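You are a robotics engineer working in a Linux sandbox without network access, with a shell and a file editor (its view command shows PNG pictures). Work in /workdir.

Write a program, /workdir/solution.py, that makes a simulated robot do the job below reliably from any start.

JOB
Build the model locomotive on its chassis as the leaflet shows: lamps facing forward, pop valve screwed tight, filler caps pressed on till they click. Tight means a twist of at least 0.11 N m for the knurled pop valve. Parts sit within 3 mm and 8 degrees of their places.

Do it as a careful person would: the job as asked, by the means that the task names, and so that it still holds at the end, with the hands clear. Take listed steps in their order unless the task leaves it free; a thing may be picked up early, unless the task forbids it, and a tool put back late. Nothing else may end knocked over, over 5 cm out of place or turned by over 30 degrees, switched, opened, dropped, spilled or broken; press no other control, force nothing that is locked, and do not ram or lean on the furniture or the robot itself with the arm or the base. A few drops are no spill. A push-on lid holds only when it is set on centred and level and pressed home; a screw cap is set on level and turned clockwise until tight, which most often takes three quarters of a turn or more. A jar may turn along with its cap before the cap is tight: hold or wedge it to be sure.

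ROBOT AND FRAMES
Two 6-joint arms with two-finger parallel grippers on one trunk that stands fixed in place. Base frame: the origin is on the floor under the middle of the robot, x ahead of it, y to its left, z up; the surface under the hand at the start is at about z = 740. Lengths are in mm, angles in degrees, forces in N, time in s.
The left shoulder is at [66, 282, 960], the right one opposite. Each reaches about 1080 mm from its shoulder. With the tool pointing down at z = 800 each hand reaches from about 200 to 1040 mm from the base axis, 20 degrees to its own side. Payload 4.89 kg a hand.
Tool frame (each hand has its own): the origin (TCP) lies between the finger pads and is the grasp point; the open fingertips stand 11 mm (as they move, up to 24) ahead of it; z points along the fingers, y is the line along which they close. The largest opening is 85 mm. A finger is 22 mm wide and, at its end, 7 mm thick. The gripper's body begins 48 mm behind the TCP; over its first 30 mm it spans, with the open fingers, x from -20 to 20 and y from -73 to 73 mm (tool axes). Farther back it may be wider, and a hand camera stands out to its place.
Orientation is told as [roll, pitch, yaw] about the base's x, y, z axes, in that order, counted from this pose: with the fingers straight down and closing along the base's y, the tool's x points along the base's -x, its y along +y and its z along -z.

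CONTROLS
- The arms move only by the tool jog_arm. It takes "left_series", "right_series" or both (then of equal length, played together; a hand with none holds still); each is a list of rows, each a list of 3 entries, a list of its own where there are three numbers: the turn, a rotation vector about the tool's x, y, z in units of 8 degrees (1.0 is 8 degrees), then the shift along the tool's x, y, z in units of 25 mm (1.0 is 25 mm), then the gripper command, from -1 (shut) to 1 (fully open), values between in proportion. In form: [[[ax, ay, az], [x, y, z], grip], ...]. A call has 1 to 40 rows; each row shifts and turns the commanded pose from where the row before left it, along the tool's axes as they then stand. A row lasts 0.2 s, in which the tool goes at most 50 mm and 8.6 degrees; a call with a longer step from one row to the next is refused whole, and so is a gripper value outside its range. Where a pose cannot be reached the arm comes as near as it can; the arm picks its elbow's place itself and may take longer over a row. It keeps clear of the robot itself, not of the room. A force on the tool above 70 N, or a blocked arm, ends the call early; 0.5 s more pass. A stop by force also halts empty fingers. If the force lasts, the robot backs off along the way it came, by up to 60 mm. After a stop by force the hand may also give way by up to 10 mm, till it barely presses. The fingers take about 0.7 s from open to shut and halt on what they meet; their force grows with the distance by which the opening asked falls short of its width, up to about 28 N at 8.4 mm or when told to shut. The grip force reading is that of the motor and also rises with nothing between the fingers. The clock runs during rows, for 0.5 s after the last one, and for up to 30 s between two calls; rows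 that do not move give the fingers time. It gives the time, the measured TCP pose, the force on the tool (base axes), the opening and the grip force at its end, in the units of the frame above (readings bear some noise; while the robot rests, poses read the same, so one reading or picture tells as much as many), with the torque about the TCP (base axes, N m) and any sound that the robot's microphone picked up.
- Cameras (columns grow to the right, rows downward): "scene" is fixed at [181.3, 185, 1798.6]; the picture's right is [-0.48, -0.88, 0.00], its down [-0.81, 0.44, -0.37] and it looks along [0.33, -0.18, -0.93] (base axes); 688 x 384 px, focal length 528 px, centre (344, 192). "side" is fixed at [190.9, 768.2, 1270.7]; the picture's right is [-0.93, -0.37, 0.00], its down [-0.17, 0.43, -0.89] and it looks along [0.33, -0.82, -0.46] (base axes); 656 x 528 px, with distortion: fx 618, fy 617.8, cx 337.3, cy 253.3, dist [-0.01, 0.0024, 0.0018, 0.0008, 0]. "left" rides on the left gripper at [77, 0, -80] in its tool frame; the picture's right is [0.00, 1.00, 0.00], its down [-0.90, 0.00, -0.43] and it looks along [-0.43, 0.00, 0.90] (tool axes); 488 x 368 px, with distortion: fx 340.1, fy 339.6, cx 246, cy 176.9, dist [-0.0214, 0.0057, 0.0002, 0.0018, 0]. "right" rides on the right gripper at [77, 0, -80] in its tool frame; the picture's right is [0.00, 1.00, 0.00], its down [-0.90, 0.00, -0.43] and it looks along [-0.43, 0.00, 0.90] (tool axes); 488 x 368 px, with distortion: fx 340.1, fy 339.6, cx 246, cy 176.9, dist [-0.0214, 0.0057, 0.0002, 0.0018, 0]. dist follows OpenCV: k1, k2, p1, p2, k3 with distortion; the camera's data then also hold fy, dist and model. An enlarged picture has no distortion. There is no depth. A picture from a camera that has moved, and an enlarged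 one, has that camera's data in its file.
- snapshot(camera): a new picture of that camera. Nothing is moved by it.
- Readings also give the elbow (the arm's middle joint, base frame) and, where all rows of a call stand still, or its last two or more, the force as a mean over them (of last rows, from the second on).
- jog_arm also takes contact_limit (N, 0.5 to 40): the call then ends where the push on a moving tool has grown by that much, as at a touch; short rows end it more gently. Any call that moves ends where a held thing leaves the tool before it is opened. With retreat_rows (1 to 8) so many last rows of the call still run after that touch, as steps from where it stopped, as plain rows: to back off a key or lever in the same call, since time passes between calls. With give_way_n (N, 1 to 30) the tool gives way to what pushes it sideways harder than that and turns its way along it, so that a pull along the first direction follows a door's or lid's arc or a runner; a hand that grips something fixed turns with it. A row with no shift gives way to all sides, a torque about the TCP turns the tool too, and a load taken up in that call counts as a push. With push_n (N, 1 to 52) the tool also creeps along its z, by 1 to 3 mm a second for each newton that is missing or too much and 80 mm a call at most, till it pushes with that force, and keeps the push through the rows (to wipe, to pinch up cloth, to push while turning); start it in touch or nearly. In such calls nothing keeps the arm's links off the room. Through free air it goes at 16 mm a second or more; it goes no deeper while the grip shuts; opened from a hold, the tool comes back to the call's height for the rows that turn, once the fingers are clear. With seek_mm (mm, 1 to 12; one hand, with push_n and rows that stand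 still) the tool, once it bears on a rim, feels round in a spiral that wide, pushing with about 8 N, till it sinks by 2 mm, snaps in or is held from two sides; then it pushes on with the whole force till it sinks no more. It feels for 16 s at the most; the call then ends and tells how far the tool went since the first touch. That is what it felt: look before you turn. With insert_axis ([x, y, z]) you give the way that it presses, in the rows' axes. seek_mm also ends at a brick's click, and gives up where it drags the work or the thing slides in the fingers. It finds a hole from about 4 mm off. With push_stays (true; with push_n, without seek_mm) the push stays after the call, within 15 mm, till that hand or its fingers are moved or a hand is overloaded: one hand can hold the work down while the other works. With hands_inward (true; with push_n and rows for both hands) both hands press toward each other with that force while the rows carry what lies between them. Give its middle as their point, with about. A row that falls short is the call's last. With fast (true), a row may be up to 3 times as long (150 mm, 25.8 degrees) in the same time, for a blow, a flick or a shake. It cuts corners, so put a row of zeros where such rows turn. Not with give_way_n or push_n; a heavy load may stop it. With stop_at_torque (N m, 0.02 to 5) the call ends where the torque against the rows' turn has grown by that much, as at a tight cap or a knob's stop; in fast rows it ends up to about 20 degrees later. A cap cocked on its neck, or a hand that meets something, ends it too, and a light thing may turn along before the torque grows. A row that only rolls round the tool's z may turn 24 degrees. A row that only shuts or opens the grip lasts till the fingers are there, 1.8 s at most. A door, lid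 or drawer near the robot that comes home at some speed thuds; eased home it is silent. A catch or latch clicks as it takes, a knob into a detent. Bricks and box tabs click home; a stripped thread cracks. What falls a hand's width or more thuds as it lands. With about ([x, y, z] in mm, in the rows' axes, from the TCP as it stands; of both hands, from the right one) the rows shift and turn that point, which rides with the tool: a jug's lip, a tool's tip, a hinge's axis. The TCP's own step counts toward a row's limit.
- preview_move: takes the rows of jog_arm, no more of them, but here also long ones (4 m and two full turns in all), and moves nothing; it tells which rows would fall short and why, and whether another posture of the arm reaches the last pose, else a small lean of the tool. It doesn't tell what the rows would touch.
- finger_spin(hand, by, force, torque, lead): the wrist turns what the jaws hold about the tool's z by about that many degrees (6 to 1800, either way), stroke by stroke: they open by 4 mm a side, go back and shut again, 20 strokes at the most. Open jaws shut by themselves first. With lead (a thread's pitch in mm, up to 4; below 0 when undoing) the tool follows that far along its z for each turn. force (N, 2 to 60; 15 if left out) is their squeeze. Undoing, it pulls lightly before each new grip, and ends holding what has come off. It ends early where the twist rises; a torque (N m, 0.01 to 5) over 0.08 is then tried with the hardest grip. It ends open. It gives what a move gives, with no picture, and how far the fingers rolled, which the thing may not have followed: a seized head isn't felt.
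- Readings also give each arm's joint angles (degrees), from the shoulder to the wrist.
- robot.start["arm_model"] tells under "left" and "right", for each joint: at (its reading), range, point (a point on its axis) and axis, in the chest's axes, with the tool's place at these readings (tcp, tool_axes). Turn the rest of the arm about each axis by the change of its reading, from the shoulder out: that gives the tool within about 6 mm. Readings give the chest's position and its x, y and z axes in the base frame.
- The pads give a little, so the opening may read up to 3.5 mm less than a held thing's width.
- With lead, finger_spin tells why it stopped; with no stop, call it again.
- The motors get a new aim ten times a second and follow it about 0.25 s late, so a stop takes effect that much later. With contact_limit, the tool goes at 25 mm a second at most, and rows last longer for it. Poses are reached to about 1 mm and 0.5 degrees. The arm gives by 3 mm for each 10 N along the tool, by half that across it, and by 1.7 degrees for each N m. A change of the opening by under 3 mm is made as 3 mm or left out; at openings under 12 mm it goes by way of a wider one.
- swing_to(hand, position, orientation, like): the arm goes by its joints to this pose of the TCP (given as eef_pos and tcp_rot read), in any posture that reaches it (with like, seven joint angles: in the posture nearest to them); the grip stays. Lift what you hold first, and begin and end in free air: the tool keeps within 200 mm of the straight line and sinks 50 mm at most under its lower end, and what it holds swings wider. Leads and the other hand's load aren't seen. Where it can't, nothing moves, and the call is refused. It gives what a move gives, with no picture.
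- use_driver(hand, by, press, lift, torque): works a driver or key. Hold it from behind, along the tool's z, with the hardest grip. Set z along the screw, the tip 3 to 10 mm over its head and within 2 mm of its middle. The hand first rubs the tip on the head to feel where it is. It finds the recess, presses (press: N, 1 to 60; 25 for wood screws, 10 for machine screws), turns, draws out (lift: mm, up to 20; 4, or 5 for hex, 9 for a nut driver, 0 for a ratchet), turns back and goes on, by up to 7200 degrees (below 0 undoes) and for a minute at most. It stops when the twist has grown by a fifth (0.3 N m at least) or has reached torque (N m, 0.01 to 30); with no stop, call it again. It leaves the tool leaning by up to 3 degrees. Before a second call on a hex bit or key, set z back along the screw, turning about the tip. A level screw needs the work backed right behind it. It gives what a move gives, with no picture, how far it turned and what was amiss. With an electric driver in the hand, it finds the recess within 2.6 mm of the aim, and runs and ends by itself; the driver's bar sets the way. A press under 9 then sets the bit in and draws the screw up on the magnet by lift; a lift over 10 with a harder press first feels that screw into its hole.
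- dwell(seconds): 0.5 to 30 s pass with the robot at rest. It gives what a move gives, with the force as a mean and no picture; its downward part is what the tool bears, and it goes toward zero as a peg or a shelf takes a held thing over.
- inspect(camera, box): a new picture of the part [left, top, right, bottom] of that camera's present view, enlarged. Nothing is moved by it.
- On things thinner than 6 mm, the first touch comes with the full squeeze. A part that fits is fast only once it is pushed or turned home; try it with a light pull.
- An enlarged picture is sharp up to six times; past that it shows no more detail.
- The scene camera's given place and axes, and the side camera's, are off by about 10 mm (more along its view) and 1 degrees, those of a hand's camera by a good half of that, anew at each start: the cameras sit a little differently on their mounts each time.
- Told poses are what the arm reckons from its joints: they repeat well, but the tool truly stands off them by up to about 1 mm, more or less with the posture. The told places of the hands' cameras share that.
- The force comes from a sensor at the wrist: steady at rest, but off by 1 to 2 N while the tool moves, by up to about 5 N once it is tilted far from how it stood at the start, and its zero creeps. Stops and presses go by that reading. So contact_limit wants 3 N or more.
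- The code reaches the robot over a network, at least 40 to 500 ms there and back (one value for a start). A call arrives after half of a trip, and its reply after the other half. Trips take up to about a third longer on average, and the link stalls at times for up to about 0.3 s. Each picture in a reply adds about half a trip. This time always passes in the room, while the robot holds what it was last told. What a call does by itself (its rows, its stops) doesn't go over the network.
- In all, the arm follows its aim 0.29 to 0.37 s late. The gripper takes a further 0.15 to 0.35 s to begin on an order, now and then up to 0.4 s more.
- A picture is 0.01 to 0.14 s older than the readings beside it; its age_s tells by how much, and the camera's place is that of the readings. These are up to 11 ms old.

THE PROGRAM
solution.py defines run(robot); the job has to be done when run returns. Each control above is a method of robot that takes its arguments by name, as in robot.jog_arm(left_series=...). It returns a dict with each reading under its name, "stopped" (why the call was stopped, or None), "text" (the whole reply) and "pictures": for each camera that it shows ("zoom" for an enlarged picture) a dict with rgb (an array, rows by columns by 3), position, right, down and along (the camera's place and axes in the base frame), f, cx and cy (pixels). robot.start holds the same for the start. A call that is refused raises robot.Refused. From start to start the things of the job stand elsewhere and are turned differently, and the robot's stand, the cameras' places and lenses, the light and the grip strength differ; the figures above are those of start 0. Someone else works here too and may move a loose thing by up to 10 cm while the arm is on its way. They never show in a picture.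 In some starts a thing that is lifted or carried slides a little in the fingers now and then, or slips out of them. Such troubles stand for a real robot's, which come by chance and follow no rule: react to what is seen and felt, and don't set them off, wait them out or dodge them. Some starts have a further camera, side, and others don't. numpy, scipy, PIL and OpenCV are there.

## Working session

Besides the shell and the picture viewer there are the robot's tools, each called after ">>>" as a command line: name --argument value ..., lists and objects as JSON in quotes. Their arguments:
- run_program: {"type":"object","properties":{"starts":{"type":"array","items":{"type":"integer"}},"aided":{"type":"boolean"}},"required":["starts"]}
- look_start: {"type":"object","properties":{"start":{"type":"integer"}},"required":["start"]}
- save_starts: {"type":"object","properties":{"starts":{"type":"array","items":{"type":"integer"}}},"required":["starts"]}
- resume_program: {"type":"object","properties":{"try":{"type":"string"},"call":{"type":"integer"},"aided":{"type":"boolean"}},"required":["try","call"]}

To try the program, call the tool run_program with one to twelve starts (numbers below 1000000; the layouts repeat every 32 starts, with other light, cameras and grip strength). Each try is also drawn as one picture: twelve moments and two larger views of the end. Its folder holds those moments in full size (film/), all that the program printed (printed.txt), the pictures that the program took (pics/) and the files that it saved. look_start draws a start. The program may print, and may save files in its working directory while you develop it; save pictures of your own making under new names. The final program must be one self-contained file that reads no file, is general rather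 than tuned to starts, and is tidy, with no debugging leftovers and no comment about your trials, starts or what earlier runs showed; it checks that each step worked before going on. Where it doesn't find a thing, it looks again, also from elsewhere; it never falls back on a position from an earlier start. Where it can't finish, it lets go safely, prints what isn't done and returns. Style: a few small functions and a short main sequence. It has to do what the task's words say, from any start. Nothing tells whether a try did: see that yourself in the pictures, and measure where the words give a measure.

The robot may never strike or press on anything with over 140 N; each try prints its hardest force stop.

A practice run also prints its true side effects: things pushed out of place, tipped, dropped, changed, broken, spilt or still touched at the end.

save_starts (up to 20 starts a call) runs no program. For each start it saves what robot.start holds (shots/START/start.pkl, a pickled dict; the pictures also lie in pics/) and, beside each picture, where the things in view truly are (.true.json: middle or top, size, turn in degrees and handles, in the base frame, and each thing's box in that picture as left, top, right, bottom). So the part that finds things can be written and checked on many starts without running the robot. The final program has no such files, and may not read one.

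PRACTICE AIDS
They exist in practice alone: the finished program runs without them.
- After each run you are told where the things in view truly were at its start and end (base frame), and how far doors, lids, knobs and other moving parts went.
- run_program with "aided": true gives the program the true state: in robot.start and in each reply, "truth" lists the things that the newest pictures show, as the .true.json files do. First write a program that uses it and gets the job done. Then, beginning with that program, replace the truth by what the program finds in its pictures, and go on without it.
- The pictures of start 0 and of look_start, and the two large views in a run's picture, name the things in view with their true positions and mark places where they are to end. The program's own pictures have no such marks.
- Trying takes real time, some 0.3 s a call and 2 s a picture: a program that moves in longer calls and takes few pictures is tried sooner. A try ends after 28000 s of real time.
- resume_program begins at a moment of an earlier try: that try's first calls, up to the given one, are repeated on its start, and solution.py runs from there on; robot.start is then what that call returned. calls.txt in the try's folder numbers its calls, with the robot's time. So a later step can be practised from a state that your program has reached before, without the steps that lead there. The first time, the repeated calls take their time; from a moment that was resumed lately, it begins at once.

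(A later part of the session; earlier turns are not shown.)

```bash
cd /workdir; cat src/30_vision.py src/35_colours.py
```

```text
# ---------------------------------------------------------------- seeing

class View:
    """A picture without distortion, with its camera's pose and the things that ride on that camera."""

    def __init__(self, picture, camera, riders=()):
        self.rgb, self.f = picture["rgb"], picture["f"]
        self.middle = np.array([picture["cx"], picture["cy"]])
        self.size = np.array(self.rgb.shape[1::-1])
        self.camera, self.riders = camera, list(riders)
        self.tones = cv2.GaussianBlur(np.log(self.rgb.astype(np.float32) + 25), (0, 0), 0.8)

    @property
    def eye(self):
        return self.camera[:3, 3]

    def project(self, points):
        local = (points - self.eye) @ self.camera[:3, :3]
        return self.middle + self.f * local[..., :2] / np.maximum(local[..., 2:], 1.0)

    def rays(self, pixels):
        return unit(np.c_[(pixels - self.middle) / self.f, np.ones(len(pixels))]) @ self.camera[:3, :3].T

    def scale(self, points):
        """Pixels to the millimetre."""
        return self.f / np.maximum((points - self.eye) @ self.camera[:3, 2], 1.0)

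    def shows(self, points, margin=3):
        pixels = self.project(points)
        return np.all((pixels > margin) & (pixels < self.size - 1 - margin), axis=-1)


def hidden(eye, points, things, slack=0.6):
    """Which points lie behind one of the things."""
    result = np.zeros(len(points), bool)
    rays, lengths = unit(points - eye), np.linalg.norm(points - eye, axis=1)
    for thing in things:
        result |= thing.hits(eye, rays)[0] < lengths - slack
    return result


def visible_edges(shape, T, view, others):
    edges = shape.outline(apply(inverse(T), view.eye))
    edges = edges[view.shows(apply(T, edges[:, :3]))]
    edges = edges[::len(edges) // 700 + 1]
    return edges[~hidden(view.eye, apply(T, edges[:, :3]), [*view.riders, Thing(shape, T), *others])]


def trace_edges(view, T, edges, reach):
    """Looks across each edge for a step in the picture about `reach` mm off at most.

    Returns the pixels of the steps, the normals, the steps' trustworthiness and their distance in pixels."""
    points = apply(T, edges[:, :3])
    pixels = view.project(points)
    along = unit(view.project(points + 0.1 * edges[:, 3:] @ T[:3, :3].T) - pixels)
    normals = along[:, ::-1] * [-1, 1]
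    spread = max(1.2, reach * np.median(view.scale(points)))
    ways = np.arange(-int(2 * spread) - 3, int(2 * spread) + 4)
    profile = 0
    for aside in (-1.5, 0, 1.5):
        where = (pixels[:, None] + ways[:, None] * normals[:, None] + aside * along[:, None]).astype(np.float32)
        profile += cv2.remap(view.tones, where[..., 0], where[..., 1], cv2.INTER_LINEAR,
                             borderMode=cv2.BORDER_REPLICATE) / 3
    slope = np.linalg.norm(profile[:, 2:] - profile[:, :-2], axis=2)
    before, here, after = slope[:, :-2], slope[:, 1:-1], slope[:, 2:]
    merit = (here >= before) * (here >= after) * here / (here + 0.25) * np.exp(-0.5 * (ways[2:-2] / spread) ** 2)
    best = np.arange(len(edges)), merit.argmax(1)
    a, b, c = before[best], here[best], after[best]
    offsets = ways[2:-2][best[1]] + np.clip(0.5 * (a - c) / np.minimum(a - 2 * b + c, -1e-6), -1, 1)
    trust = np.clip((b - 0.04) / 0.15, 0, 1) * (merit[best] > 0)
    return pixels + offsets[:, None] * normals, normals, trust, offsets, spread


def leeway(shifts, turns, axes=np.eye(3)):
    """Weights that allow a pose to stray by so many millimetres along the axes and degrees about them."""
    weights = np.kron(np.eye(2), axes.T) / np.r_[shifts * np.ones(3), turns * np.ones(3)][:, None]
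    return weights.T @ weights


def fit_edges(shape, start, views, others=(), reaches=(2.0, 1.2, 0.7, 0.4, 0.3), prior=leeway(10, 10)):
    """Moves a pose, as far as the prior allows, until the shape's edges lie on those in the pictures."""
    T = start
    for reach in reaches:
        traced = []
        for view in views:
            edges = visible_edges(shape, T, view, others)
            if len(edges) > 5:
                traced.append((view, edges[:, :3], *trace_edges(view, T, edges, reach)))
        for _ in range(4):
            centre = apply(T, shape.centre)
            normal, pull = prior, prior @ np.r_[apply(start, shape.centre) - centre, turn_vector(start @ inverse(T))]
            for view, points, steps, normals, trust, _, spread in traced:
                points = apply(T, points)
                pixels = view.project(points)
                misses = np.sum((steps - pixels) * normals, 1)
                slant = -np.sum(normals * (pixels - view.middle), 1) / view.f
                gain = np.c_[normals, slant] @ view.camera[:3, :3].T * view.scale(points)[:, None]
                jacobian = np.c_[gain, np.radians(np.cross(points - centre, gain))]
                variance = max(len(points), 40) * (0.12 + (0.08 * view.scale(centre)) ** 2)
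                weighted = jacobian.T * trust ** 2 / (1 + (2 * misses / spread) ** 2) / variance
                normal, pull = normal + weighted @ jacobian, pull + weighted @ misses
            T = nudged(T, np.linalg.solve(normal, pull), centre)
    return T


def edge_support(shape, T, views, others=()):
    """The share of the shape's visible edges that the pictures bear out, and how many those are."""
    hits = [np.zeros(0)]
    for view in views:
        edges = visible_edges(shape, T, view, others)
        if len(edges) > 5:
            _, _, trust, offsets, spread = trace_edges(view, T, edges, 0.25)
            hits.append(np.sqrt(trust) * np.exp(-0.5 * (offsets / spread) ** 2))
    hits = np.concatenate(hits)
    return hits.sum() / max(len(hits), 20), len(hits)


def even_support(shape, T, view, others):
    """The share of the edges that one picture bears out, with few edges across counting as much as many along."""
    edges = visible_edges(shape, T, view, others)
    edges = edges[np.abs(np.sum(unit(edges[:, :3] - apply(inverse(T), view.eye)) * edges[:, 3:], 1)) < 0.9]
    if len(edges) < 6:
        return 0.0
    _, normals, trust, offsets, spread = trace_edges(view, T, edges, 0.25)
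    weights = 1 / (np.sum(np.abs(normals @ normals.T) > 0.9, 1) + 8)
    return weights @ (np.sqrt(trust) * np.exp(-0.5 * (offsets / spread) ** 2)) / max(weights.sum(), 0.9)
# ---------------------------------------------------------------- finding parts by their colours
# A shade is (brightness, red over green, green over blue) in logarithms, counted from the mat's.

PALETTE = [(MAT, (0, 0, 0), (0.11, 0.014, 0.016)), (MAT, (-0.35, 0, 0), (0.25, 0.02, 0.025)),
           (WOOD, (-0.05, 0.085, 0.1), (0.16, 0.025, 0.03)), (WOOD, (-0.5, 0.08, 0.11), (0.3, 0.04, 0.05)),
           (GREEN, (-0.55, -0.37, 0.15), (0.28, 0.11, 0.06)), (GREEN, (-0.1, -0.25, 0.02), (0.25, 0.07, 0.05)),
           (GREEN, (-0.9, -0.15, 0.1), (0.3, 0.08, 0.08)), (RED, (-0.3, 0.6, -0.06), (0.32, 0.16, 0.06)),
           (BRASS, (-0.3, 0.15, 0.52), (0.35, 0.07, 0.11)), (BRASS, (0.4, 0.05, 0.3), (0.2, 0.05, 0.13)),
           (COPPER, (-0.4, 0.38, 0.26), (0.4, 0.06, 0.06)), (WHITE, (0.38, -0.05, -0.07), (0.16, 0.02, 0.025)),
           (WHITE, (0, -0.035, -0.04), (0.25, 0.02, 0.025)), (BLACK, (-0.5, -0.08, -0.135), (0.25, 0.02, 0.025)),
           (BLACK, (-1.05, -0.05, -0.08), (0.3, 0.03, 0.04)), (SLATE, (-0.25, -0.1, -0.16), (0.3, 0.022, 0.028)),
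           (STEEL, (-0.1, -0.07, -0.12), (0.5, 0.03, 0.04)), (STEEL, (-0.25, 0, 0), (0.35, 0.035, 0.045))]
USUAL_SHADE = np.array([next(mean for c, mean, _ in PALETTE if c == colour) for colour in range(MOTLEY)] + [O])
SURE = 2.5                  # the most that one pixel can speak for or against a part


def shades_of(view):
    """The picture's shades at every second pixel."""
    return cv2.blur(view.tones, (3, 3))[::2, ::2] @ np.array([[1 / 3, 1, 0], [1 / 3, -1, 1], [1 / 3, 0, -1]], np.float32)


def likelihoods(shades):
    like = np.full((MOTLEY + 1, *shades.shape[:-1]), -99, np.float32)
    for colour, mean, spread in PALETTE:
        far = ((shades - np.float32(mean)) ** 2) @ np.float32(spread) ** -2
        like[colour] = np.maximum(like[colour], -3.5 * np.log1p(far / 4) - 0.3 * np.log(spread).sum())
    like[MOTLEY] = like.max(0)
    return like


class Evidence:
    """What a picture shows beyond the things that are known."""

    def __init__(self, view, things, cast=None):
        shades = shades_of(view)
        self.view, self.rows, self.columns = view, *shades.shape[:2]
        pixels = 2 * grid(range(self.rows), range(self.columns))[:, ::-1]
        self.rays = view.rays(pixels)
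        self.depths, self.expected = np.full(len(pixels), 1e4), np.full(len(pixels), MOTLEY)
        for thing in (*view.riders, *things):
            self.paint(thing)
        shades = shades.reshape(-1, 3)
        misses = (shades - USUAL_SHADE[self.expected])[np.isin(self.expected, (MAT, WOOD))]
        if cast is not None:
            misses = misses[np.linalg.norm((misses - cast)[:, 1:], axis=1) < 0.05]
        self.cast = np.median(misses, 0) if len(misses) > 1000 or cast is None else cast
        self.like = likelihoods(shades - np.float32(self.cast))
        self.add()

    def covered_by(self, thing):
        depths, colours = thing.hits(self.view.eye, self.rays)
        pixels = np.flatnonzero(depths < self.depths + 2)
        return pixels, depths[pixels], colours[pixels]

    def paint(self, thing):
        depths, colours = thing.hits(self.view.eye, self.rays)
        nearer = depths < self.depths
        self.depths[nearer], self.expected[nearer] = depths[nearer], colours[nearer]

    def add(self, *things):
        for thing in things:
            self.paint(thing)
        self.to_beat = np.maximum(self.like[self.expected, np.arange(len(self.rays))], self.like[MOTLEY] - SURE)

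    def gains(self, colours, pixels):
        return np.maximum(self.like[colours, pixels] - self.to_beat[pixels], -SURE)


def exact_gain(thing, evidence):
    """How much better the pictures are explained with the thing than without it, over what area and in how many."""
    gain, area, seen = 0.0, 0.0, 0.5
    for e in evidence:
        if e.view.shows(thing.centre, -thing.shape.radius * e.view.scale(thing.centre)):
            pixels, _, colours = e.covered_by(thing)
            size = (2 / e.view.scale(thing.centre)) ** 2
            gain, area = gain + size * e.gains(colours, pixels).sum(), area + size * len(pixels)
            seen += e.view.shows(apply(thing.pose, thing.shape.hull)).mean()
    return gain, area, seen


@lru_cache(maxsize=None)
def probes(kind):
    """Points and colours on the part, directions all round it, and the area that each point shows to each."""
    colours = kind.skin[:, 6].astype(int)
    chances = np.bincount(colours)[colours] ** -0.5
    chances = np.minimum(chances * 200 / chances.sum(), 1)
    picks = np.flatnonzero(np.diff(np.cumsum(np.r_[0, chances]) // 1))
    skin, heights, angles = kind.skin[picks], spaced(-1, 1, 0.01), np.arange(200) * 2.4
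    sides = np.c_[np.sqrt(1 - heights ** 2)[:, None] * np.c_[np.cos(angles), np.sin(angles)], heights]
    seen = [~hidden(kind.centre + 400 * side, skin[:, :3], [Thing(kind, pose())]) for side in sides]
    areas = np.maximum(sides @ skin[:, 3:6].T, 0) * seen / chances[picks]
    return skin[:, :3].astype(np.float32), colours[picks], sides, areas.astype(np.float32)


def quick_gains(kind, places, evidence):
    """The same gain, roughly, for a stack of poses."""
    skin, colours, sides, areas = probes(kind)
    centres = places[:, :3, :3] @ kind.centre + places[:, :3, 3]
    total, seen = np.zeros(len(places)), np.full(len(places), 0.5)
    for e in evidence:
        near = e.view.shows(centres, -kind.radius * e.view.scale(centres)[:, None])
        if near.any():
            local = (inverse(e.view.camera) @ places[near])[:, :3].astype(np.float32)
            points = local[:, :, :3] @ skin.T + local[:, :, 3:]
            u, v = (((e.view.middle[k] + e.view.f * points[:, k] / points[:, 2]) / 2 + 0.5).astype(int) for k in (0, 1))
            inside = (u >= 0) & (u < e.columns) & (v >= 0) & (v < e.rows)
            pixels = (v * e.columns + u) * inside
            shown = areas[(np.einsum("ni,nij->nj", e.view.eye - centres[near], places[near, :3, :3]) @ sides.T).argmax(1)]
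            in_front = np.sum(points ** 2, 1) < (e.depths[pixels] + 3) ** 2
            total[near] += np.sum(shown * inside * in_front * e.gains(colours, pixels), 1)
            seen[near] += inside.mean(1)
    return total / seen


def first_guesses(kind, colour, evidence, rng, count):
    """Resting poses at the places where the pictures show the colour unexplained."""
    spots, rays = [], []
    for e in evidence:
        marked = ((e.gains(colour, slice(None)) > 1) & (e.expected != MOTLEY)).astype(np.uint8)
        pixels = np.flatnonzero(cv2.erode(marked.reshape(e.rows, e.columns), np.ones((3, 3))))
        spots.append(e.view.eye + e.depths[pixels, None] * e.rays[pixels])
        rays.append(e.rays[pixels])
    spots, rays = np.vstack(spots), np.vstack(rays)
    if not len(spots):
        return np.zeros((0, 4, 4))
    _, cells, crowds = np.unique((spots[:, :2] // 30) @ [1, 1000], return_inverse=True, return_counts=True)
    picks = rng.choice(len(spots), count, p=crowds[cells] ** -0.5 / np.sum(crowds ** 0.5))
    rests = kind.rests[rng.integers(len(kind.rests), size=count)]
    heights = rests[:, 2, :3] @ kind.centre + rests[:, 2, 3]
    feet = spots[picks] + rays[picks] * (heights / np.minimum(rays[picks, 2], -0.3))[:, None] - heights[:, None] * Z
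    return poses(feet, Rotation.from_rotvec(np.outer(rng.uniform(0, 2 * np.pi, count), Z)).as_matrix()) @ rests


def distinct(kind, places, gains, count, apart):
    """The best of the poses that differ from one another, not all at one spot."""
    marks = ((places @ pose(kind.centre) @ kind.twins.mean(0))[:, :3] / [1.5, 1.5, 1.5, kind.radius]).reshape(-1, 12)
    merits, kept = gains - gains.min() * (gains.max() <= 0) + 1e-6, []
    while merits.max() > 0 and len(kept) < count:
        kept.append(merits.argmax())
        offsets = marks - marks[kept[-1]]
        merits[np.linalg.norm(offsets[:, 3::4], axis=1) < 1] *= 0.9
        merits[np.linalg.norm(offsets, axis=1) < apart] = 0
    return places[kept]


def climb(kind, places, evidence, floor, rng, spreads):
    """Improves each of the poses by trying others round it."""
    corners = kind.hull[::len(kind.hull) // 40 + 1]
    for spread in spreads:
        steps = rng.normal(size=(len(places), 40, 6)) * spread * [1, 1, 0.4, 0.6, 0.6, 1.3]
        steps[:, 0] = 0
        steps = (steps * (rng.random(steps.shape) < 0.6)).reshape(-1, 6)
        tried = np.repeat(places, 40, axis=0) @ pose(kind.centre)
        tried = poses(tried[:, :3, 3] + kind.radius * steps[:, :3],
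                      Rotation.from_rotvec(steps[:, 3:]).as_matrix() @ tried[:, :3, :3]) @ pose(-kind.centre)
        points = corners @ tried[:, :3, :3].transpose(0, 2, 1) + tried[:, None, :3, 3]
        tried[:, 2, 3] += np.maximum((floor(points) - points[..., 2]).max(1) - 1.5, 0)
        gains = quick_gains(kind, tried, evidence).reshape(-1, 40)
        places = tried.reshape(-1, 40, 4, 4)[np.arange(len(places)), gains.argmax(1)]
    return places, gains.max(1)


def refined(kind, places, evidence, floor, rng, count):
    """The few poses, starting from these, that explain the pictures best."""
    places = distinct(kind, places, quick_gains(kind, places, evidence), 20, 0.5)
    places = distinct(kind, *climb(kind, places, evidence, floor, rng, (0.22, 0.17, 0.13, 0.1)), 2 * count + 1, 0.4)
    return distinct(kind, *climb(kind, places, evidence, floor, rng, np.geomspace(0.1, 0.015, 9)), count, 0.3)


def spot_chassis(view, height):
    """Where the picture shows a plain deck with a red beam at about this height, and how clearly (up to 1)."""
    shades, rng = shades_of(view), np.random.default_rng(0)
    deck, beam = grid(spaced(-128, 106, 18), spaced(-56, 56, 18)), grid((108, 116), spaced(-54, 54, 12))
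    rim = np.vstack([grid(spaced(-124, 122, 20), (-61, 61)), grid((-132, 130), spaced(-54, 54, 12))])

    def placed(guesses):
        return poses(np.c_[guesses[:, :2], np.full(len(guesses), height)],
                     Rotation.from_rotvec(np.outer(guesses[:, 2], Z)).as_matrix())

    def clarity(guesses):
        T, found = placed(guesses), []
        for points in (deck, beam, rim):
            pixels = view.project(np.einsum("nij,kj->nki", T[:, :3, :2], points) + T[:, None, :3, 3])
            u, v = np.moveaxis(np.clip(pixels / 2 + 0.5, 0, np.array(shades.shape[1::-1]) - 1).astype(int), -1, 0)
            found.append(shades[v, u])
        deck_off, beam_off, rim_off = (part - np.median(found[0], 1, keepdims=True) for part in found)
        plain, outside = (1 / (1 + np.sum((off / [0.25, 0.05, 0.05]) ** 2, -1) ** 2) for off in (deck_off, rim_off))
        red, beyond = (np.clip((off[..., 1] - np.abs(off[..., 2])) / 0.35, 0, 1) for off in (beam_off, rim_off))
        return plain.mean(1) * red.mean(1) * (1 - 0.7 * (outside + beyond).mean(1))

    redness = shades[..., 1] - shades[..., 2]
    rays = view.rays(2 * np.argwhere(redness > np.median(redness) + 0.25)[:, ::-1])
    rays = rays[rays[:, 2] < -0.2]
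    if not len(rays):
        return pose(), 0.0
    rays, yaws = rays[rng.integers(len(rays), size=12000)], rng.uniform(0, 2 * np.pi, 12000)
    beams = view.eye + rays * ((height - view.eye[2]) / rays[:, 2:])
    guesses = np.c_[beams[:, :2] - 112 * np.c_[np.cos(yaws), np.sin(yaws)], yaws]
    for spread in (10, 6, 4, 2, 1, 0):
        guesses = np.repeat(guesses[np.argsort(-clarity(guesses))[:40]], 30, axis=0)
        guesses += spread * rng.normal(size=guesses.shape) * [1, 1, 0.008]
    return placed(guesses)[0], clarity(guesses[:1])[0]
```

```bash
cd /workdir; cat src/40_kinematics.py src/50_hand.py src/60_moving.py
```

```text
# ---------------------------------------------------------------- the robot's body
# The left arm is the mirror image of the right one.

SHOULDER = at(60, -420, 960)
UPPER_ARM, FOREARM, SIDESTEP, WRIST, HAND = 425.0, 392.0, 134.0, 100.0, 242.0
JOINT_RANGE = np.array([[-120, 120], [-45, 108], [14, 156], [-40, 250], [22, 158], [-168, 168]])
MIRROR = {"right": np.ones(3), "left": np.array([1.0, -1.0, 1.0])}
CAMERA_MOUNT = pose(at(76.87, 0, -80.07), turn(Y, -25.455) @ turn(Z, 90))
OPEN = 85.0
EXTRA_ROOM = np.array([0, 0, 1, 1] * 2 + [1.2, 1.2] + [3] * 4)       # wanted round each of the hand's boxes


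def joints_for(side, tools):
    """Joint angles for a stack of tool poses, and by how many degrees they keep within their ranges."""
    x, z, position = (tools[..., :3, k] * MIRROR[side] for k in (0, 2, 3))
    wrist = position - HAND * z - SHOULDER
    span = np.maximum(np.hypot(wrist[..., 0], wrist[..., 1]), SIDESTEP)
    swing = np.arctan2(wrist[..., 1], wrist[..., 0]) - np.arcsin(SIDESTEP / span)
    ahead = np.stack([np.cos(swing), np.sin(swing), 0 * swing], -1)
    across = np.cross(Z, ahead)
    link = unit(np.cross(z, across))
    out, up = np.sum((wrist - WRIST * link) * ahead, -1), (wrist - WRIST * link)[..., 2]
    elbow = np.arccos(np.clip((out ** 2 + up ** 2 - UPPER_ARM ** 2 - FOREARM ** 2) / (2 * UPPER_ARM * FOREARM), -1, 1))
    lift = np.arctan2(out, up) - np.arctan2(FOREARM * np.sin(elbow), UPPER_ARM + FOREARM * np.cos(elbow))
    pitch = np.arctan2(link[..., 2], np.sum(link * ahead, -1))
    bend = np.arccos(np.clip(np.sum(z * across, -1), -1, 1))
    roll = np.arctan2(-np.sum(x * np.cross(z, link), -1), -np.sum(x * link, -1))
    joints = np.degrees(np.stack([swing, lift, elbow, lift + elbow + pitch, bend, roll], -1))
    return joints, np.minimum(joints - JOINT_RANGE[:, 0], JOINT_RANGE[:, 1] - joints).min(-1)


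def arm_at(side, joints):
    """The tool's pose at these joint angles, and balls (centre, radius) that fill the arm from its foot on."""
    swing, lift, elbow, wrist, bend, roll = np.radians(joints)
    ahead = at(np.cos(swing), np.sin(swing))
    across = np.cross(Z, ahead)
    upper, fore, link = (np.sin(a) * ahead + np.cos(a) * Z
                         for a in (lift, lift + elbow, lift + elbow - wrist + np.pi / 2))
    z = np.sin(bend) * np.cross(across, link) + np.cos(bend) * across
    x = -np.cos(roll) * link - np.sin(roll) * np.cross(z, link)
    end = SHOULDER + UPPER_ARM * upper + FOREARM * fore
    cuff = end + SIDESTEP * across + WRIST * link
    balls = [(SHOULDER + way * Z, 65) for way in (-120, -60, 0, 30)]
    balls += [(SHOULDER + 138 * across + way * upper, 62) for way in np.linspace(0, UPPER_ARM, 8)]
    balls += [(end + 7 * across - way * fore, 50) for way in np.linspace(FOREARM, 0, 9)]
    balls += [(end - 15 * across, 48), (end + 70 * across, 45), (cuff - (WRIST + 15) * link, 48), (cuff - 55 * link, 45)]
    balls += [(cuff + way * z, 45) for way in (-20, 20, 60, 100)]
    x, z, position = (v * MIRROR[side] for v in (x, z, cuff + HAND * z))
    return (pose(position, np.c_[x, np.cross(z, x), z]),
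            np.array([np.r_[centre * MIRROR[side], radius] for centre, radius in balls]))


def tip_reach(opening):
    """How far the fingertips stand ahead of the tool's origin."""
    return np.sqrt(57.15 ** 2 - (opening / 2 - 5.7) ** 2) - 33.0


def finger_boxes(opening):
    """Pads, their backs and the knuckles as spans along the tool's axes."""
    inner, tip = opening / 2, tip_reach(opening)
    one = [((-11, 11), (inner, inner + 7.5), (tip - 37.5, tip)),
           ((-8, 8), (inner + 7.5, inner + 14.5), (tip - 37.5, tip - 6.5)),
           ((-15, 15), (inner + 2, inner + 20), (tip - 43, tip - 37.5)),
           ((-19.5, 19.5), (inner, inner + 36), (tip - 60, tip - 43))]
    return one + [(x, (-y[1], -y[0]), z) for x, y, z in one]


def hand_boxes(opening):
    elbows = max(69, opening / 2 + 36)
    return finger_boxes(opening) + [
        ((-19.5, 19.5), (-opening / 2 - 48, opening / 2 + 48) if opening < 42 else (-elbows, elbows), (-56, -50)),
        ((-20, 20), (-elbows, elbows), (-98, -56)), ((-38, 38), (-38, 38), (-160, -98)),
        ((-54, -29), (-19, 19), (-122, -84)), ((64, 90), (-16, 16), (-117, -84)), ((38, 100), (-16, 16), (-125, -100))]


@lru_cache(maxsize=None)
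def finger_shape(opening):
    return Shape([piece for spans in finger_boxes(opening) for piece in box(MOTLEY, *spans)])


@lru_cache(maxsize=None)
def hand_balls(opening):
    """Points on the hand's surface, each with the extra room that it wants round it."""
    found = []
    for spans, extra in zip(hand_boxes(opening), EXTRA_ROOM):
        points = grid(*[np.linspace(a, b, int((b - a) / (8 if extra else 3)) + 2) for a, b in spans])
        outer = np.any(np.isclose(points[:, :, None], np.array(spans)), axis=(1, 2))
        found.append(np.c_[points[outer], np.full(outer.sum(), extra)])
    return np.vstack(found)
class Setback(Exception):
    """Something did not go as planned."""


class Hand:
    """One arm with its gripper and camera."""

    def __init__(self, robot, side):
        self.robot, self.side = robot, side
        self.lens = robot.start["pictures"][side]
        self.lens_error, self.zoom_error, self.bias = pose(), 1.0, O      # found by calibrate()
        self.cast = None                                        # the mat's shade in this camera
        self.skews = []                                         # told places of the camera less those of the tool
        self.load = None                                        # the held part and its pose in the tool's frame
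        self.width = 0.0                                        # the opening at which it was gripped
        self.tried = []                                         # tool poses of the grips that came to nothing
        self.clicked = False
        self.note(robot.start)
        self.asked = min(self.opening, OPEN)

    def note(self, reply):
        rotation = Rotation.from_euler("xyz", reply[f"{self.side}_tcp_rot"], degrees=True).as_matrix() @ DOWN
        self.reading = pose(reply[f"{self.side}_eef_pos"], rotation)
        self.pose = shifted(self.reading, self.bias + np.mean(self.skews or [O], axis=0))
        self.opening, self.force = reply[f"{self.side}_opening"], np.array(reply[f"{self.side}_contact_force"])
        self.clicked |= "snap" in str(reply.get("heard"))
        if self.load:
            self.load[0].pose = self.pose @ self.load[1]
        return reply

    @property
    def holds(self):
        return self.load is not None and self.opening > self.width - 5

    def holding_at(self, place):
        """The tool's pose that brings the held part to this place."""
        return place @ inverse(self.load[1])

    @property
    def mount(self):
        return CAMERA_MOUNT @ self.lens_error

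    @property
    def joints(self):
        return joints_for(self.side, self.pose)[0]

    def rows(self, tools):
        steps = [inverse(a) @ b for a, b in zip([self.pose, *tools], tools)]
        grip = float(np.clip(2 * self.asked / OPEN - 1, -1, 1))
        return [[(turn_vector(step) / 8).tolist(), (step[:3, 3] / 25).tolist(), grip] for step in steps]

    def reaches(self, tools):
        return "fall short" not in self.robot.preview_move(**{f"{self.side}_series": self.rows(tools)})["text"]

    def play(self, tools, **options):
        """Leads the tool through the poses, one row each; returns the last reply."""
        rows = self.rows(tools)
        for first in range(0, len(rows), 40):
            reply = self.note(self.robot.jog_arm(**{f"{self.side}_series": rows[first:first + 40]}, **options))
            if self.load and not self.holds:
                raise Setback(f"the {self.load[0].shape.name} has left the fingers")
            if reply["stopped"]:
                break
        return reply

    def slide(self, target, step=10.0, **options):
        """Goes straight to a pose nearby; tells whether nothing stopped it."""
        return not self.play(between(self.pose, target, step), **options)["stopped"]

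    def set_fingers(self, opening):
        self.asked = opening
        self.play([self.pose])

    def push(self, direction, force, rows=5, **options):
        """Presses along a direction given in the base frame."""
        axis = (self.pose[:3, :3].T @ direction).tolist()
        return self.play([self.pose] * rows, push_n=force, insert_axis=axis, **options)

    def view(self, points=None):
        """A picture from the hand's camera, enlarged round the points."""
        size = np.array(self.lens["rgb"].shape[1::-1])
        if points is None:
            return self.view_of(0 * size, size)
        pixels = View(self.lens, self.pose @ self.mount).project(points)
        half = size / 2 * np.clip(((np.ptp(pixels, axis=0) + 24) / size).max(), 1 / 5, 1)
        middle = np.clip((pixels.min(0) + pixels.max(0)) / 2, half, size - half)
        return self.view_of(middle - half, middle + half)

    def quarters(self):
        half = np.array(self.lens["rgb"].shape[1::-1]) / 2
        return [self.view_of(corner, corner + half) for corner in half * grid((0, 1), (0, 1))]

    def view_of(self, low, high):
        picture = self.robot.inspect(camera=self.side, box=np.r_[low, high].round().astype(int).tolist())["pictures"]["zoom"]
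        told = told_pose(picture)
        self.skews.append(told[:3, 3] - apply(self.reading, CAMERA_MOUNT[:3, 3]))
        self.pose = shifted(told, self.bias) @ inverse(CAMERA_MOUNT)
        picture = {**picture, "f": picture["f"] * self.zoom_error}
        return View(picture, self.pose @ self.mount, [Thing(finger_shape(round(self.opening)), self.pose)])


def told_pose(picture):
    u, _, vt = np.linalg.svd(np.c_[picture["right"], picture["down"], picture["along"]])
    return pose(picture["position"], u @ vt)


def between(start, end, step, degrees=6.0):
    """Evenly spaced poses that lead from one pose to another."""
    shift, rotation = end[:3, 3] - start[:3, 3], turn_vector(end @ inverse(start))
    count = int(max(np.linalg.norm(shift) / step, np.linalg.norm(rotation) / degrees)) + 1
    return [nudged(start, np.r_[shift, rotation] * k / count, start[:3, 3]) for k in range(1, count + 1)]
# ---------------------------------------------------------------- moving among things

SURROUNDINGS = surroundings()
LEAFLET, LEAFLET_RANGE = (Shape(box(MOTLEY, (-half, half), (-1, 180), (0, 319))) for half in (216, 340))
LEAFLET_FOOT = pose(at(0, 121, TABLE_TOP + 2), turn(X, -32.6))
TRUNK = Thing(Shape(box(MOTLEY, (-200, 190), (-560, 560), (0, 800))), pose())


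class Bench:
    """All that is known of the workplace."""

    def __init__(self, robot):
        self.robot = robot
        self.hands = [Hand(robot, side) for side in ("right", "left")]
        self.steps = leaflet_steps()
        self.frame = self.chassis = None            # where the chassis stood at first, and the chassis now
        self.fixed, self.leaflet = [TRUNK], None
        self.loose, self.lost, self.built = [], [], {}
        self.duds = []                              # supposed parts that a close look did not bear out
        self.moves = 0                              # how often parts were rearranged for the step in hand
        self.begun = None                           # the last step to whose place a part was brought
        self.jostled = False                        # whether the chassis may have been pushed since it was seen
        self.rng = np.random.default_rng(0)

    def settle(self, frame):
        self.frame, self.chassis, self.leaflet = frame, Thing(CHASSIS, frame), Thing(LEAFLET_RANGE, frame @ LEAFLET_FOOT)
        self.fixed = [self.chassis, TRUNK, self.leaflet, *[Thing(thing.shape, frame) for thing in SURROUNDINGS]]

    def move_chassis(self, T):
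        motion = T @ inverse(self.chassis.pose)
        for thing in (self.chassis, *self.built.values()):
            thing.pose = motion @ thing.pose

    def seat(self, step):
        return self.chassis.pose @ step.place

    def missing(self, kind):
        """How many parts of this kind are neither built in nor known to lie somewhere."""
        known = sum(part.shape is kind for part in (*self.loose, *self.built.values()))
        return max(sum(step.kind is kind for step in self.steps) - known, 0)

    def lose(self, part):
        self.loose.remove(part)
        self.lost.append(part)

    def things(self, *without):
        return [thing for thing in (*self.loose, *self.built.values(), *self.fixed) if thing not in without]

    def floor(self, points):
        """The height of the mat or the table under the points."""
        local = apply(inverse(self.frame), points)
        (left, right), (near, far) = MAT_SPANS
        on_mat = (left < local[..., 0]) & (local[..., 0] < right) & (near < local[..., 1]) & (local[..., 1] < far)
        return self.frame[2, 3] + np.where(on_mat, MAT_TOP, TABLE_TOP)


def gaps(T, balls, things, plenty=12.0):
    """How far each of the balls (centre, radius), given in the frame T, is from the nearest of the things."""
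    middle, half = (balls[:, :3].max(0) + balls[:, :3].min(0)) / 2, np.ptp(balls[:, :3], axis=0) / 2 + balls[:, 3].max()
    back, least = inverse(T), np.full(len(balls), plenty)
    for thing in things:
        shape, relative = thing.shape, back @ thing.pose
        offset, spread = apply(relative, shape.centre) - middle, np.abs(relative[:3, :3])
        if max(np.max(np.abs(offset) - half - spread @ shape.half),
               np.max(np.abs(offset @ relative[:3, :3]) - shape.half - half @ spread)) < plenty:
            local = (balls[:, :3] - relative[:3, 3]) @ relative[:3, :3]
            outside = np.abs(local - shape.centre) - shape.half
            near = np.maximum(np.maximum(outside[:, 0], outside[:, 1]), outside[:, 2]) - balls[:, 3] < least
            least[near] = np.minimum(least[near], shape.distance(local[near]) - balls[near, 3])
    return least


def room(T, balls, things, plenty=12.0):
    return gaps(T, balls, things, plenty).min()


@lru_cache(maxsize=None)
def balls_of(shape):
    cloud = np.vstack([shape.hull[::2], shape.cloud[::len(shape.cloud) // 500 + 1]])
    return np.c_[cloud, np.zeros(len(cloud))]


def rest_pose(side):
    return pose(at(150, -850, 1100) * MIRROR[side], DOWN)


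@lru_cache(maxsize=None)
def resting_neighbour(side):
    other, = set(MIRROR) - {side}
    return arm_at(other, joints_for(other, rest_pose(other))[0])[1]


def apart(balls, others):
    return (np.linalg.norm(balls[:, None, :3] - others[:, :3], axis=2) - balls[:, 3:] - others[:, 3]).min()


def hand_room(side, tool, opening, things, plenty=12.0, neighbour=None):
    """The room round the hand and its arm at this pose; below zero if the arm cannot take it."""
    joints, margin = joints_for(side, tool)
    balls = hand_balls(round(opening))
    least = room(tool, balls, things, plenty) if margin > -1 else -20.0
    if least < 0:
        return least
    arm, other = arm_at(side, joints)[1], resting_neighbour(side) if neighbour is None else neighbour
    hand = np.c_[apply(tool, balls[::25, :3]), balls[::25, 3]]
    return min(room(pose(), arm[12:] + [0, 0, 0, 8], things, least), apart(hand, arm[:12]) - 30,
               apart(np.vstack([arm, hand]), other) - 40)


def leg(side, start, end, step):
    """Poses along a straight line, turned as the joints would turn the tool by themselves."""
    first, last = (joints_for(side, T)[0] for T in (start, end))
    count = int(max(np.linalg.norm(end[:3, 3] - start[:3, 3]) / step, np.abs(last - first).max() * 4 / step)) + 1
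    tools = [start]
    for share in np.arange(1, count + 1) / count:
        turned_to = arm_at(side, first + share * (last - first))[0][:3, :3] if share < 1 else end[:3, :3]
        tools += between(tools[-1], pose(start[:3, 3] + share * (end[:3, 3] - start[:3, 3]), turned_to), step * 1.2, 8.0)
    return tools[1:]


def routes(hand, target, rng):
    """Corner poses of ways to the target, the plainest first."""
    yield [target]
    start = hand.pose
    inside, outside = (pose(spot * MIRROR[hand.side], DOWN) for spot in (at(500, -150, 1080), at(470, -560, 1100)))
    for vias in ([], [outside], [inside]):
        for rise in (0, 15, 35, 60, 100, 150, 220):
            top = max(start[2, 3], target[2, 3]) + rise
            yield [shifted(start, (top - start[2, 3]) * Z), *vias, shifted(target, (top - target[2, 3]) * Z), target]
        for way in (40, 90, 150):
            yield [advanced(start, -way), *vias, advanced(target, -way), target]
            yield [shifted(advanced(start, -way), way * Z), *vias, shifted(advanced(target, -way), way * Z), target]
    for _ in range(30):
        hub = inside[:3, 3] + rng.uniform(-1, 1, 3) * [150, 400, 120]
        backed = [shifted(advanced(T, -rng.uniform(0, 60)), rng.uniform(0, 40) * Z) for T in (start, target)]
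        drawn = [shifted(T, rng.uniform(0, 0.7) * (hub - T[:3, 3]) + rng.uniform(0, 80) * Z) for T in backed]
        yield [backed[0], *drawn, backed[1], target]


def spare_room(bench, hand, tool):
    """The room round the hand and what it holds."""
    things = bench.things(hand.load and hand.load[0])
    other, = [arm_at(h.side, h.joints)[1] for h in bench.hands if h is not hand]
    least = hand_room(hand.side, tool, max(hand.asked, hand.opening), things, neighbour=other)
    return min(least, room(tool @ hand.load[1], balls_of(hand.load[0].shape), things)) if hand.load else least


def way_out(bench, hand, tool, direction, least):
    """The nearest pose along the direction at which the hand is in free air, or else the roomiest."""
    tools = [shifted(tool, way * direction) for way in np.arange(least, 120, 6)]
    return max(tools, key=lambda T: min(round(spare_room(bench, hand, T)), 9))


def find_route(bench, hand, target):
    """Legs of a way to the target that keeps clear of everything, or None."""
    ends = [(hand.pose, spare_room(bench, hand, hand.pose)), (target, max(spare_room(bench, hand, target), 2.0))]

    def clear(tool):
        wanted = [gap - 1 + 0.05 * np.linalg.norm((tool - T)[:3, 3]) for T, gap in ends]
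        return spare_room(bench, hand, tool) >= min(enough, *wanted)

    for enough, corners in ((enough, corners) for enough in (10.0, 5.0, 2.0) for corners in routes(hand, target, bench.rng)):
        pairs = [(a, b) for a, b in zip([hand.pose, *corners], corners) if b is target or not np.allclose(a, b)]
        tools = np.array([hand.pose] + [tool for a, b in pairs for tool in leg(hand.side, a, b, 12.0)])
        joints, margins = joints_for(hand.side, tools)
        smooth = np.abs(np.diff(joints, axis=0)).max(initial=0) < 20 and margins.min() >= min(0, margins[0] - 0.5)
        if (smooth and all(clear(tools[k]) for k in sorted(range(1, len(tools)), key=lambda k: k * 0.618 % 1))
                and hand.reaches(tools[::-(len(tools) // 40 + 1)][::-1])):
            return pairs
    return None


def follow(hand, route):
    tools = []
    for start, end in route:
        tools += leg(hand.side, start, end, 22.0 if hand.load else 36.0) + [end]
    stopped = hand.play(tools[:-1])["stopped"]
    if stopped or np.linalg.norm((hand.pose - tools[-1])[:3, 3]) > 12:
        raise Setback(stopped or "the arm fell short")


def travel(bench, hand, target):
    """Takes the hand to the target through free air."""
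    route = find_route(bench, hand, target)
    if not route:
        raise Setback("no free way for the hand")
    follow(hand, route)


def ready_fingers(bench, hand, opening):
    """Opens or shuts the empty fingers, after backing off until nothing is in their sweep."""
    def free(tool):
        return all(hand_room(hand.side, tool, width, bench.things()) > 5 for width in np.linspace(hand.opening, opening, 6))

    if not free(hand.pose):
        tools = [shifted(hand.pose, way * direction) for way in range(10, 130, 10) for direction in (-hand.pose[:3, 2], Z)]
        travel(bench, hand, next(filter(free, tools), rest_pose(hand.side)))
    hand.set_fingers(opening)


def is_parked(hand):
    return np.linalg.norm((hand.pose - rest_pose(hand.side))[:3, 3]) < 30


def park(bench, hand):
    if not is_parked(hand):
        travel(bench, hand, rest_pose(hand.side))


def make_way_for(bench, hand):
    park(bench, *[other for other in bench.hands if other is not hand])
```

```bash
cd /workdir; cat src/70_looking.py src/72_finding.py
```

```text
# ---------------------------------------------------------------- looking

PATCH = Shape(box(MAT, (-60, 60), (-50, 50), (0, 2)))
STATIONS = [(90, -150), (70, 90), (350, 110), (370, -140)]       # on the hand's half of the table
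DECK_HEIGHT = 740 - TABLE_TOP


def viewpoints(hand, target, distances, leans):
    """Tool poses that aim the camera at the target, the directions that it is seen from, and the effort of each."""
    heading, lean, spin, distance = grid(range(0, 360, 30), leans, range(0, 360, 40), distances).T
    axes = Rotation.from_euler("ZYZ", np.c_[heading, 180 - lean, spin], degrees=True).as_matrix()
    tools = poses(target - distance[:, None] * axes[:, :, 2], axes) @ inverse(hand.mount)
    joints, margins = joints_for(hand.side, tools)
    tilts = angle_between(tools[:, :3, 2], -Z)
    effort = np.abs(joints - hand.joints).max(1) / 120 + (tilts / 60) ** 2 + (distance - min(distances)) / 150
    usable = (margins > 3) & (tilts < 65)
    return tools[usable], -axes[usable, :, 2], effort[usable]


def aim(bench, hand, thing, views, distances, leans, face=None):
    """Goes to where the thing is in plain sight: from another side than in the earlier views, or facing a side of it."""
    tools, sides, cost = viewpoints(hand, thing.centre, distances, leans)
    points = apply(thing.pose, thing.shape.cloud[::len(thing.shape.cloud) // 40])
    others, things = bench.things(thing), bench.things()
    for side in np.unique(sides.round(3), axis=0):
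        cost[sides @ side > 0.999] += 4 * hidden(thing.centre + distances[0] * side, points, others, 3.0).mean()
    for view in views:
        cost += 3 * np.clip(1 - angle_between(sides, view.eye - thing.centre) / 55, 0, 1)
    if face is not None:
        cost += angle_between(sides, face) / 15
    for tool in islice((tool for tool in tools[np.argsort(cost)] if hand_room(hand.side, tool, OPEN, things) >= 12), 12):
        route = find_route(bench, hand, tool)
        if route:
            return follow(hand, route)
    raise Setback("no place to look from")


def next_view(bench, hand, thing, views, distances=(175, 220, 280), leans=(12, 30, 48), face=None):
    aim(bench, hand, thing, views, distances, leans, face)
    return hand.view(apply(thing.pose, thing.shape.hull))


def overlook(bench, hand, spot, earlier=(), face=None):
    """Pictures of the surroundings of a spot on the table."""
    aim(bench, hand, Thing(PATCH, pose(spot)), earlier, (380, 440, 520), (8, 22, 36), face)
    return hand.quarters()


def call_up(bench, hand):
    """Gives the hand the room to itself and opens its fingers, which would block its camera's view."""
    make_way_for(bench, hand)
    if hand.asked < OPEN:
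        ready_fingers(bench, hand, OPEN)
    return hand


def hand_for(bench, spot):
    """The hand that looks after this part of the table; near the middle, the one that is already at work."""
    x = apply(inverse(bench.frame), spot)[0]
    return call_up(bench, max(bench.hands, key=lambda hand: MIRROR[hand.side][1] * x - 280 * is_parked(hand)))


def chassis_in(view, guess):
    """The chassis's pose in a picture, and how well the picture bears it out."""
    fits = [fit_edges(CHASSIS, T, [view], reaches=(6, 6, 4, 2.5, 1.5, 1, 0.6, 0.5), prior=leeway(20, 5))
            for T in (guess, spot_chassis(view, guess[2, 3])[0]) if angle_between(T[:3, 0], guess[:3, 0]) < 20]
    return max(((T, edge_support(CHASSIS, T, [view])[0]) for T in fits), key=lambda fit: fit[1])


def calibrate(bench, hand):
    """Finds how the hand's camera sits on its mount by looking at the chassis from several sides.

    Returns the chassis's pose as this hand sees it."""
    views, traced, guess = [], [], bench.chassis.pose
    for distances, leans in 2 * [((300,), (12,)), ((230,), (42,)), ((300,), (42,)), ((190,), (12, 30)),
                                 ((230,), (42,)), ((360,), (30,))]:
        aim(bench, hand, Thing(CHASSIS, guess), views, distances, leans)
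        views.append(hand.view(apply(guess, CHASSIS.hull * 1.1)))
        T, support = chassis_in(views[-1], guess)
        LOG("  chassis", support, P6(inverse(guess) @ T))
        if support > 0.4:
            edges = visible_edges(CHASSIS, T, views[-1], [])
            guess = guess if traced else pose(T[:3, 3], aligning(T[:3, 2], Z) @ T[:3, :3])
            traced.append((views[-1], edges[:, :3], *trace_edges(views[-1], T, edges, 0.5)[:3]))
        if len(traced) == 6:
            break
    if len(traced) < 4:
        raise Setback("the chassis is not where it seemed to be")

    def chassis_at(x):
        return nudged(guess, np.r_[x[6:9], 0, 0, x[9]], guess[:3, 3])

    def misses(x):
        found = []
        for view, points, steps, normals, trust in traced:
            undone = view.camera @ inverse(nudged(pose(), x[:6], O)) @ inverse(view.camera)
            pixels = view.middle + (view.project(apply(undone @ chassis_at(x), points)) - view.middle) * (1 + x[10] / 100)
            found.append(trust * np.sum((pixels - steps) * normals, 1))
        return np.concatenate(found)

    x = least_squares(misses, least_squares(misses, np.zeros(11), loss="soft_l1").x, loss="cauchy", f_scale=0.5).x
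    hand.lens_error, hand.zoom_error = hand.lens_error @ nudged(pose(), x[:6], O), hand.zoom_error * (1 + x[10] / 100)
    hand.cast = Evidence(traced[0][0], bench.things()).cast
    LOG("calibration", hand.side, x.round(2), np.median(np.abs(misses(x))), P6(chassis_at(x)))
    return chassis_at(x)


def get_bearings(bench):
    """Finds the chassis, and the table with it, and tunes both hands to agree on where it is."""
    pictures, (right, left) = bench.robot.start["pictures"], bench.hands
    for _ in range(3):
        found = [spot_chassis(View(picture, told_pose(picture)), DECK_HEIGHT) for picture in pictures.values()]
        facing_robot = [(T, clarity) for T, clarity in found if T[:2, 1] @ T[:2, 3] > 0 and clarity > 0.5]
        LOG("spotted", [(P6(T), round(c, 2)) for T, c in found])
        try:
            if facing_robot:
                bench.settle(max(facing_robot, key=lambda fit: fit[1])[0])
                bench.settle(calibrate(bench, call_up(bench, right)))
                left.bias = left.bias + (bench.frame - calibrate(bench, call_up(bench, left)))[:3, 3]
                return
        except Setback as setback:
            print(f"Looking again: {setback}.")
        for hand in bench.hands:
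            park(bench, hand)
        pictures = {name: bench.robot.snapshot(camera=name)["pictures"][name] for name in pictures}
    raise Setback("the chassis was not found")
# ---------------------------------------------------------------- keeping track of the loose parts

LARGEST_FIRST = [BOILER, BUNKER, FRONT, ROOF, TANK, SMOKEBOX, DOOR, GAS, DOME, CHIMNEY, VALVE, BUFFER, LAMP, CAP]
IN_HOLDER = pose(at(228.5, -50.5, -44), turn(Y, 90))            # where the smokebox door is kept


@dataclass
class Sighting:
    part: Thing
    support: float          # the share of its edges that the pictures bear out
    match: float            # how well its colours agree, up to 1
    front: float            # how clearly its badge shows, up to 1; below zero if that side is seen to be blank
    merit: float

    @property
    def likely(self):
        return self.support > (0.45 if self.match > 0.1 else 0.55)


def badge_seen(part, views, others):
    """From 1 where the mark on the part's front stands out to -1 where it is lacking; 0 if no picture shows that side."""
    verdicts = []
    for view in views if part.shape.badge else ():
        spots = [apply(part.pose, points) for points in part.shape.badge[:2]]
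        spots = [points[view.shows(points) & ~hidden(view.eye, points, [part, *others, *view.riders])] for points in spots]
        if angle_between(view.eye - part.centre, part.pose[:3, 0]) < 72 and min(map(len, spots)) > 4:
            inside, beside = (np.median(view.tones[tuple(view.project(points).round().astype(int).T[::-1])], 0)
                              for points in spots)
            verdicts.append(np.clip(2 * (inside - beside) @ part.shape.badge[2] - 1, -1, 1))
    return np.mean(verdicts or [0.0])


def sighting(bench, kind, T, evidence, others):
    """Fits a part to the pictures from a first guess and rates the result."""
    centre = apply(T, kind.centre)
    evidence = [e for e in evidence if e.view.shows(centre, -kind.radius * e.view.scale(centre))]
    views = [e.view for e in evidence]
    others = [other for other in others if other.distance(centre[None])[0] < kind.radius + 100]
    part = Thing(kind, fit_edges(kind, T, views, others))
    support, count = edge_support(kind, part.pose, views, others)
    if any(other.shape is kind and np.linalg.norm(other.centre - part.centre) < kind.half.min() for other in others):
        support = 0.0                   # that is the other one of the pair
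    gain, area, seen = exact_gain(part, evidence)
    match, spaces = gain / max(area, 1) / SURE, gaps(part.pose, balls_of(kind), others)
    astray = max(spaces.min(), -spaces[balls_of(kind)[:, 2] >= 0].min())       # afloat, or sunk into something
    belief = (0.1 + np.exp(-(max(astray - 1.5, 0) / 5) ** 2)) * (1.0 if part.pose[2, 2] > 0.9 else 0.85)
    front = badge_seen(part, views, others)
    merit = max(match + 0.2, 0.05) * support ** 2 * belief * 2 ** front * area * count ** 0.5 / seen ** 1.5
    return Sighting(part, support, match, front, merit)


def turned_round(part, evidence, floor, rng):
    """Other ways in which the part might lie at the same place: flipped about its middle, or at rest on any side."""
    kind, foot = part.shape, at(*part.centre[:2], floor(part.centre))
    flips = part.pose @ pose(kind.centre) @ poses(O, Rotation.create_group("O").as_matrix()) @ pose(-kind.centre)
    groups = [flips, *[np.array([pose(foot, turn(Z, yaw)) @ rest for yaw in range(0, 360, 15)]) for rest in kind.rests]]
    gains = [quick_gains(kind, group, evidence) for group in groups]
    enough = 0.6 * max(each.max() for each in gains)
    return [*refined(kind, np.concatenate(groups), evidence, floor, rng, 3),
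            *[T for group, each in zip(groups, gains) if each.max() > enough
              for T in distinct(kind, group[each > enough], each[each > enough], 5 if group is flips else 1, 0.5)]]


def locate(bench, kind, evidence, hints=(), without=None, search=True, duds=()):
    """The best sighting of such a part at the hinted places or among what the pictures leave unexplained, or None."""
    others, rng = bench.things(without), bench.rng
    hints = [*hints, *[bench.frame @ IN_HOLDER] * (kind is DOOR)]

    def best_of(places, *rivals):
        return max([*rivals, *[sighting(bench, kind, T, evidence, others) for T in places]], key=lambda s: s.merit)

    def hopeful(places):
        places = np.reshape(places, (-1, 4, 4))
        for dud in duds:
            places = places[np.linalg.norm(places[:, :3, 3] - dud.centre, axis=1) > kind.radius + 30]
        return places

    colours = np.flatnonzero(np.bincount(kind.skin[:, 6].astype(int)) > 0.17 * len(kind.skin)) if search else []
    places = hopeful([*hints, *[T for colour in colours for T in first_guesses(kind, colour, evidence, rng, 2500)]])
    if not len(places):
        return None
    best = best_of([*hopeful(hints), *refined(kind, places, evidence, bench.floor, rng, 3)] if search else hints[:1])
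    if search:
        best = best_of(turned_round(best.part, evidence, bench.floor, rng), best)
    if kind.badge:
        best = best_of([best.part.pose @ pose(O, turn(Z, yaw)) for yaw in (90, 180, 270)], best)
    for _ in range(5):
        if best.merit > 0 and best.support < 0.62:
            best = best_of([nudged(best.part.pose, rng.normal(size=6) * [3, 3, 1.5, 4, 4, 4], best.part.centre)], best)
    return best


def enter_parts(bench, kinds, evidence, hints=()):
    """Adds the missing parts that the pictures show to the loose ones, the clearest cases first."""
    hints, duds = list(hints), list(bench.duds)
    for needed in (0.66, 0.55, 0, 0, 0, 0, 0):
        for kind in kinds:
            while bench.missing(kind):
                found = locate(bench, kind, evidence, [part.pose for part in hints if part.shape is kind],
                               duds=[part for part in duds if part.shape is kind and not needed])
                LOG("  survey", needed, kind.name, *([found.support, found.match, P6(inverse(bench.frame) @ found.part.pose).round()] if found else []))
                if found and found.likely and found.support < needed:
                    hints.append(found.part)
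                elif found and not found.likely and not needed:
                    duds.append(found.part)
                if not found or not found.likely or found.support < needed:
                    break
                bench.loose.append(found.part)
                for each in evidence:
                    each.add(found.part)


def place_leaflet(bench, evidence):
    """The leaflet stands where it best covers what does not look like the table's top."""
    def cover(T):
        total = 0.0
        for e in evidence:
            pixels = np.flatnonzero(e.expected == WOOD)[::23]
            covered = Thing(LEAFLET, T).hits(e.view.eye, e.rays[pixels])[0] < e.depths[pixels]
            total += np.sum(e.gains(MOTLEY, pixels[covered]) - SURE / 2)
        return total

    T = bench.frame @ LEAFLET_FOOT
    for axis, most, step in ((0, 200, 10), (1, 48, 4), (0, 10, 2)):
        T = max((shifted(T, way * bench.frame[:3, axis]) for way in range(-most, most + 1, step)), key=cover)
    LOG("  leaflet", P6(inverse(bench.frame) @ T))
    bench.leaflet.shape, bench.leaflet.pose = LEAFLET, T
    for e in evidence:
        e.add(bench.leaflet)


def survey(bench):
    """Looks over the whole table, never twice from the same places, and finds all loose parts anew."""
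    evidence = []
    for hand in sorted(bench.hands, key=lambda hand: is_parked(hand)):
        for x, y in STATIONS + bench.rng.uniform(-1, 1, (len(STATIONS), 2)) * (50 if bench.loose else 0):
            spot = apply(bench.frame, at(MIRROR[hand.side][1] * x, y, MAT_TOP + 5))
            views = overlook(bench, call_up(bench, hand), spot, face=bench.frame[:3, :3] @ at(0, y / 500, 1))
            evidence += [Evidence(view, bench.things(bench.leaflet, *bench.loose), hand.cast) for view in views]
    place_leaflet(bench, evidence)
    earlier, bench.loose = bench.loose, []
    enter_parts(bench, LARGEST_FIRST, evidence, earlier)


def look_around(bench, part):
    """Searches for a lost part round the place where it was last known to be."""
    if not bench.missing(part.shape):
        return
    spot, evidence = at(*part.centre[:2], bench.floor(part.centre) + 5), []
    hand = hand_for(bench, spot)
    for _ in range(2):
        views = overlook(bench, hand, spot, [each.view for each in evidence[:1]])
        evidence += [Evidence(view, bench.things(), hand.cast) for view in views]
    enter_parts(bench, [part.shape], evidence, [part])


def examine(bench, part, search=True):
    """Looks closely at a part from two sides or more and corrects its pose; tells whether it is there."""
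    hand, kind, evidence = hand_for(bench, part.centre), part.shape, []
    for count in range(1, 6):
        face = part.pose[:3, 0] if kind.badge and evidence and part.pose[2, 0] > -0.5 else None
        view = next_view(bench, hand, part, [each.view for each in evidence], face=face)
        evidence.append(Evidence(view, bench.things(part), hand.cast))
        if count == 1:
            continue
        found = locate(bench, kind, evidence, [part.pose], part, search)
        LOG("  examined", kind.name, hand.side, view.index, *([found.support, found.match, found.front, P6(inverse(part.pose) @ found.part.pose).round(1)] if found else []))
        if not found or not found.likely:
            if not found or found.support < 0.25 or count > 2:
                break
            continue
        part.pose = found.part.pose
        whole = [each.view for each in evidence if each.view.shows(apply(part.pose, kind.hull)).all()]
        if len(whole) > 1 and (not kind.badge or found.front > 0.3 or part.pose[2, 0] < -0.5 or count > 3):
            return True
    bench.duds += [part] * search
    return False


def find_part(bench, kind, near):
    """The nearest loose part of this kind, just examined."""
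    for _ in range(5):
        while bench.lost:
            look_around(bench, bench.lost.pop())
        if bench.missing(kind):
            survey(bench)
        parts = [part for part in bench.loose if part.shape is kind]
        if parts:
            part = min(parts, key=lambda part: np.linalg.norm(part.centre - near))
            if examine(bench, part):
                return part
            bench.lose(part)
    raise Setback(f"no {kind.name} was found")
```

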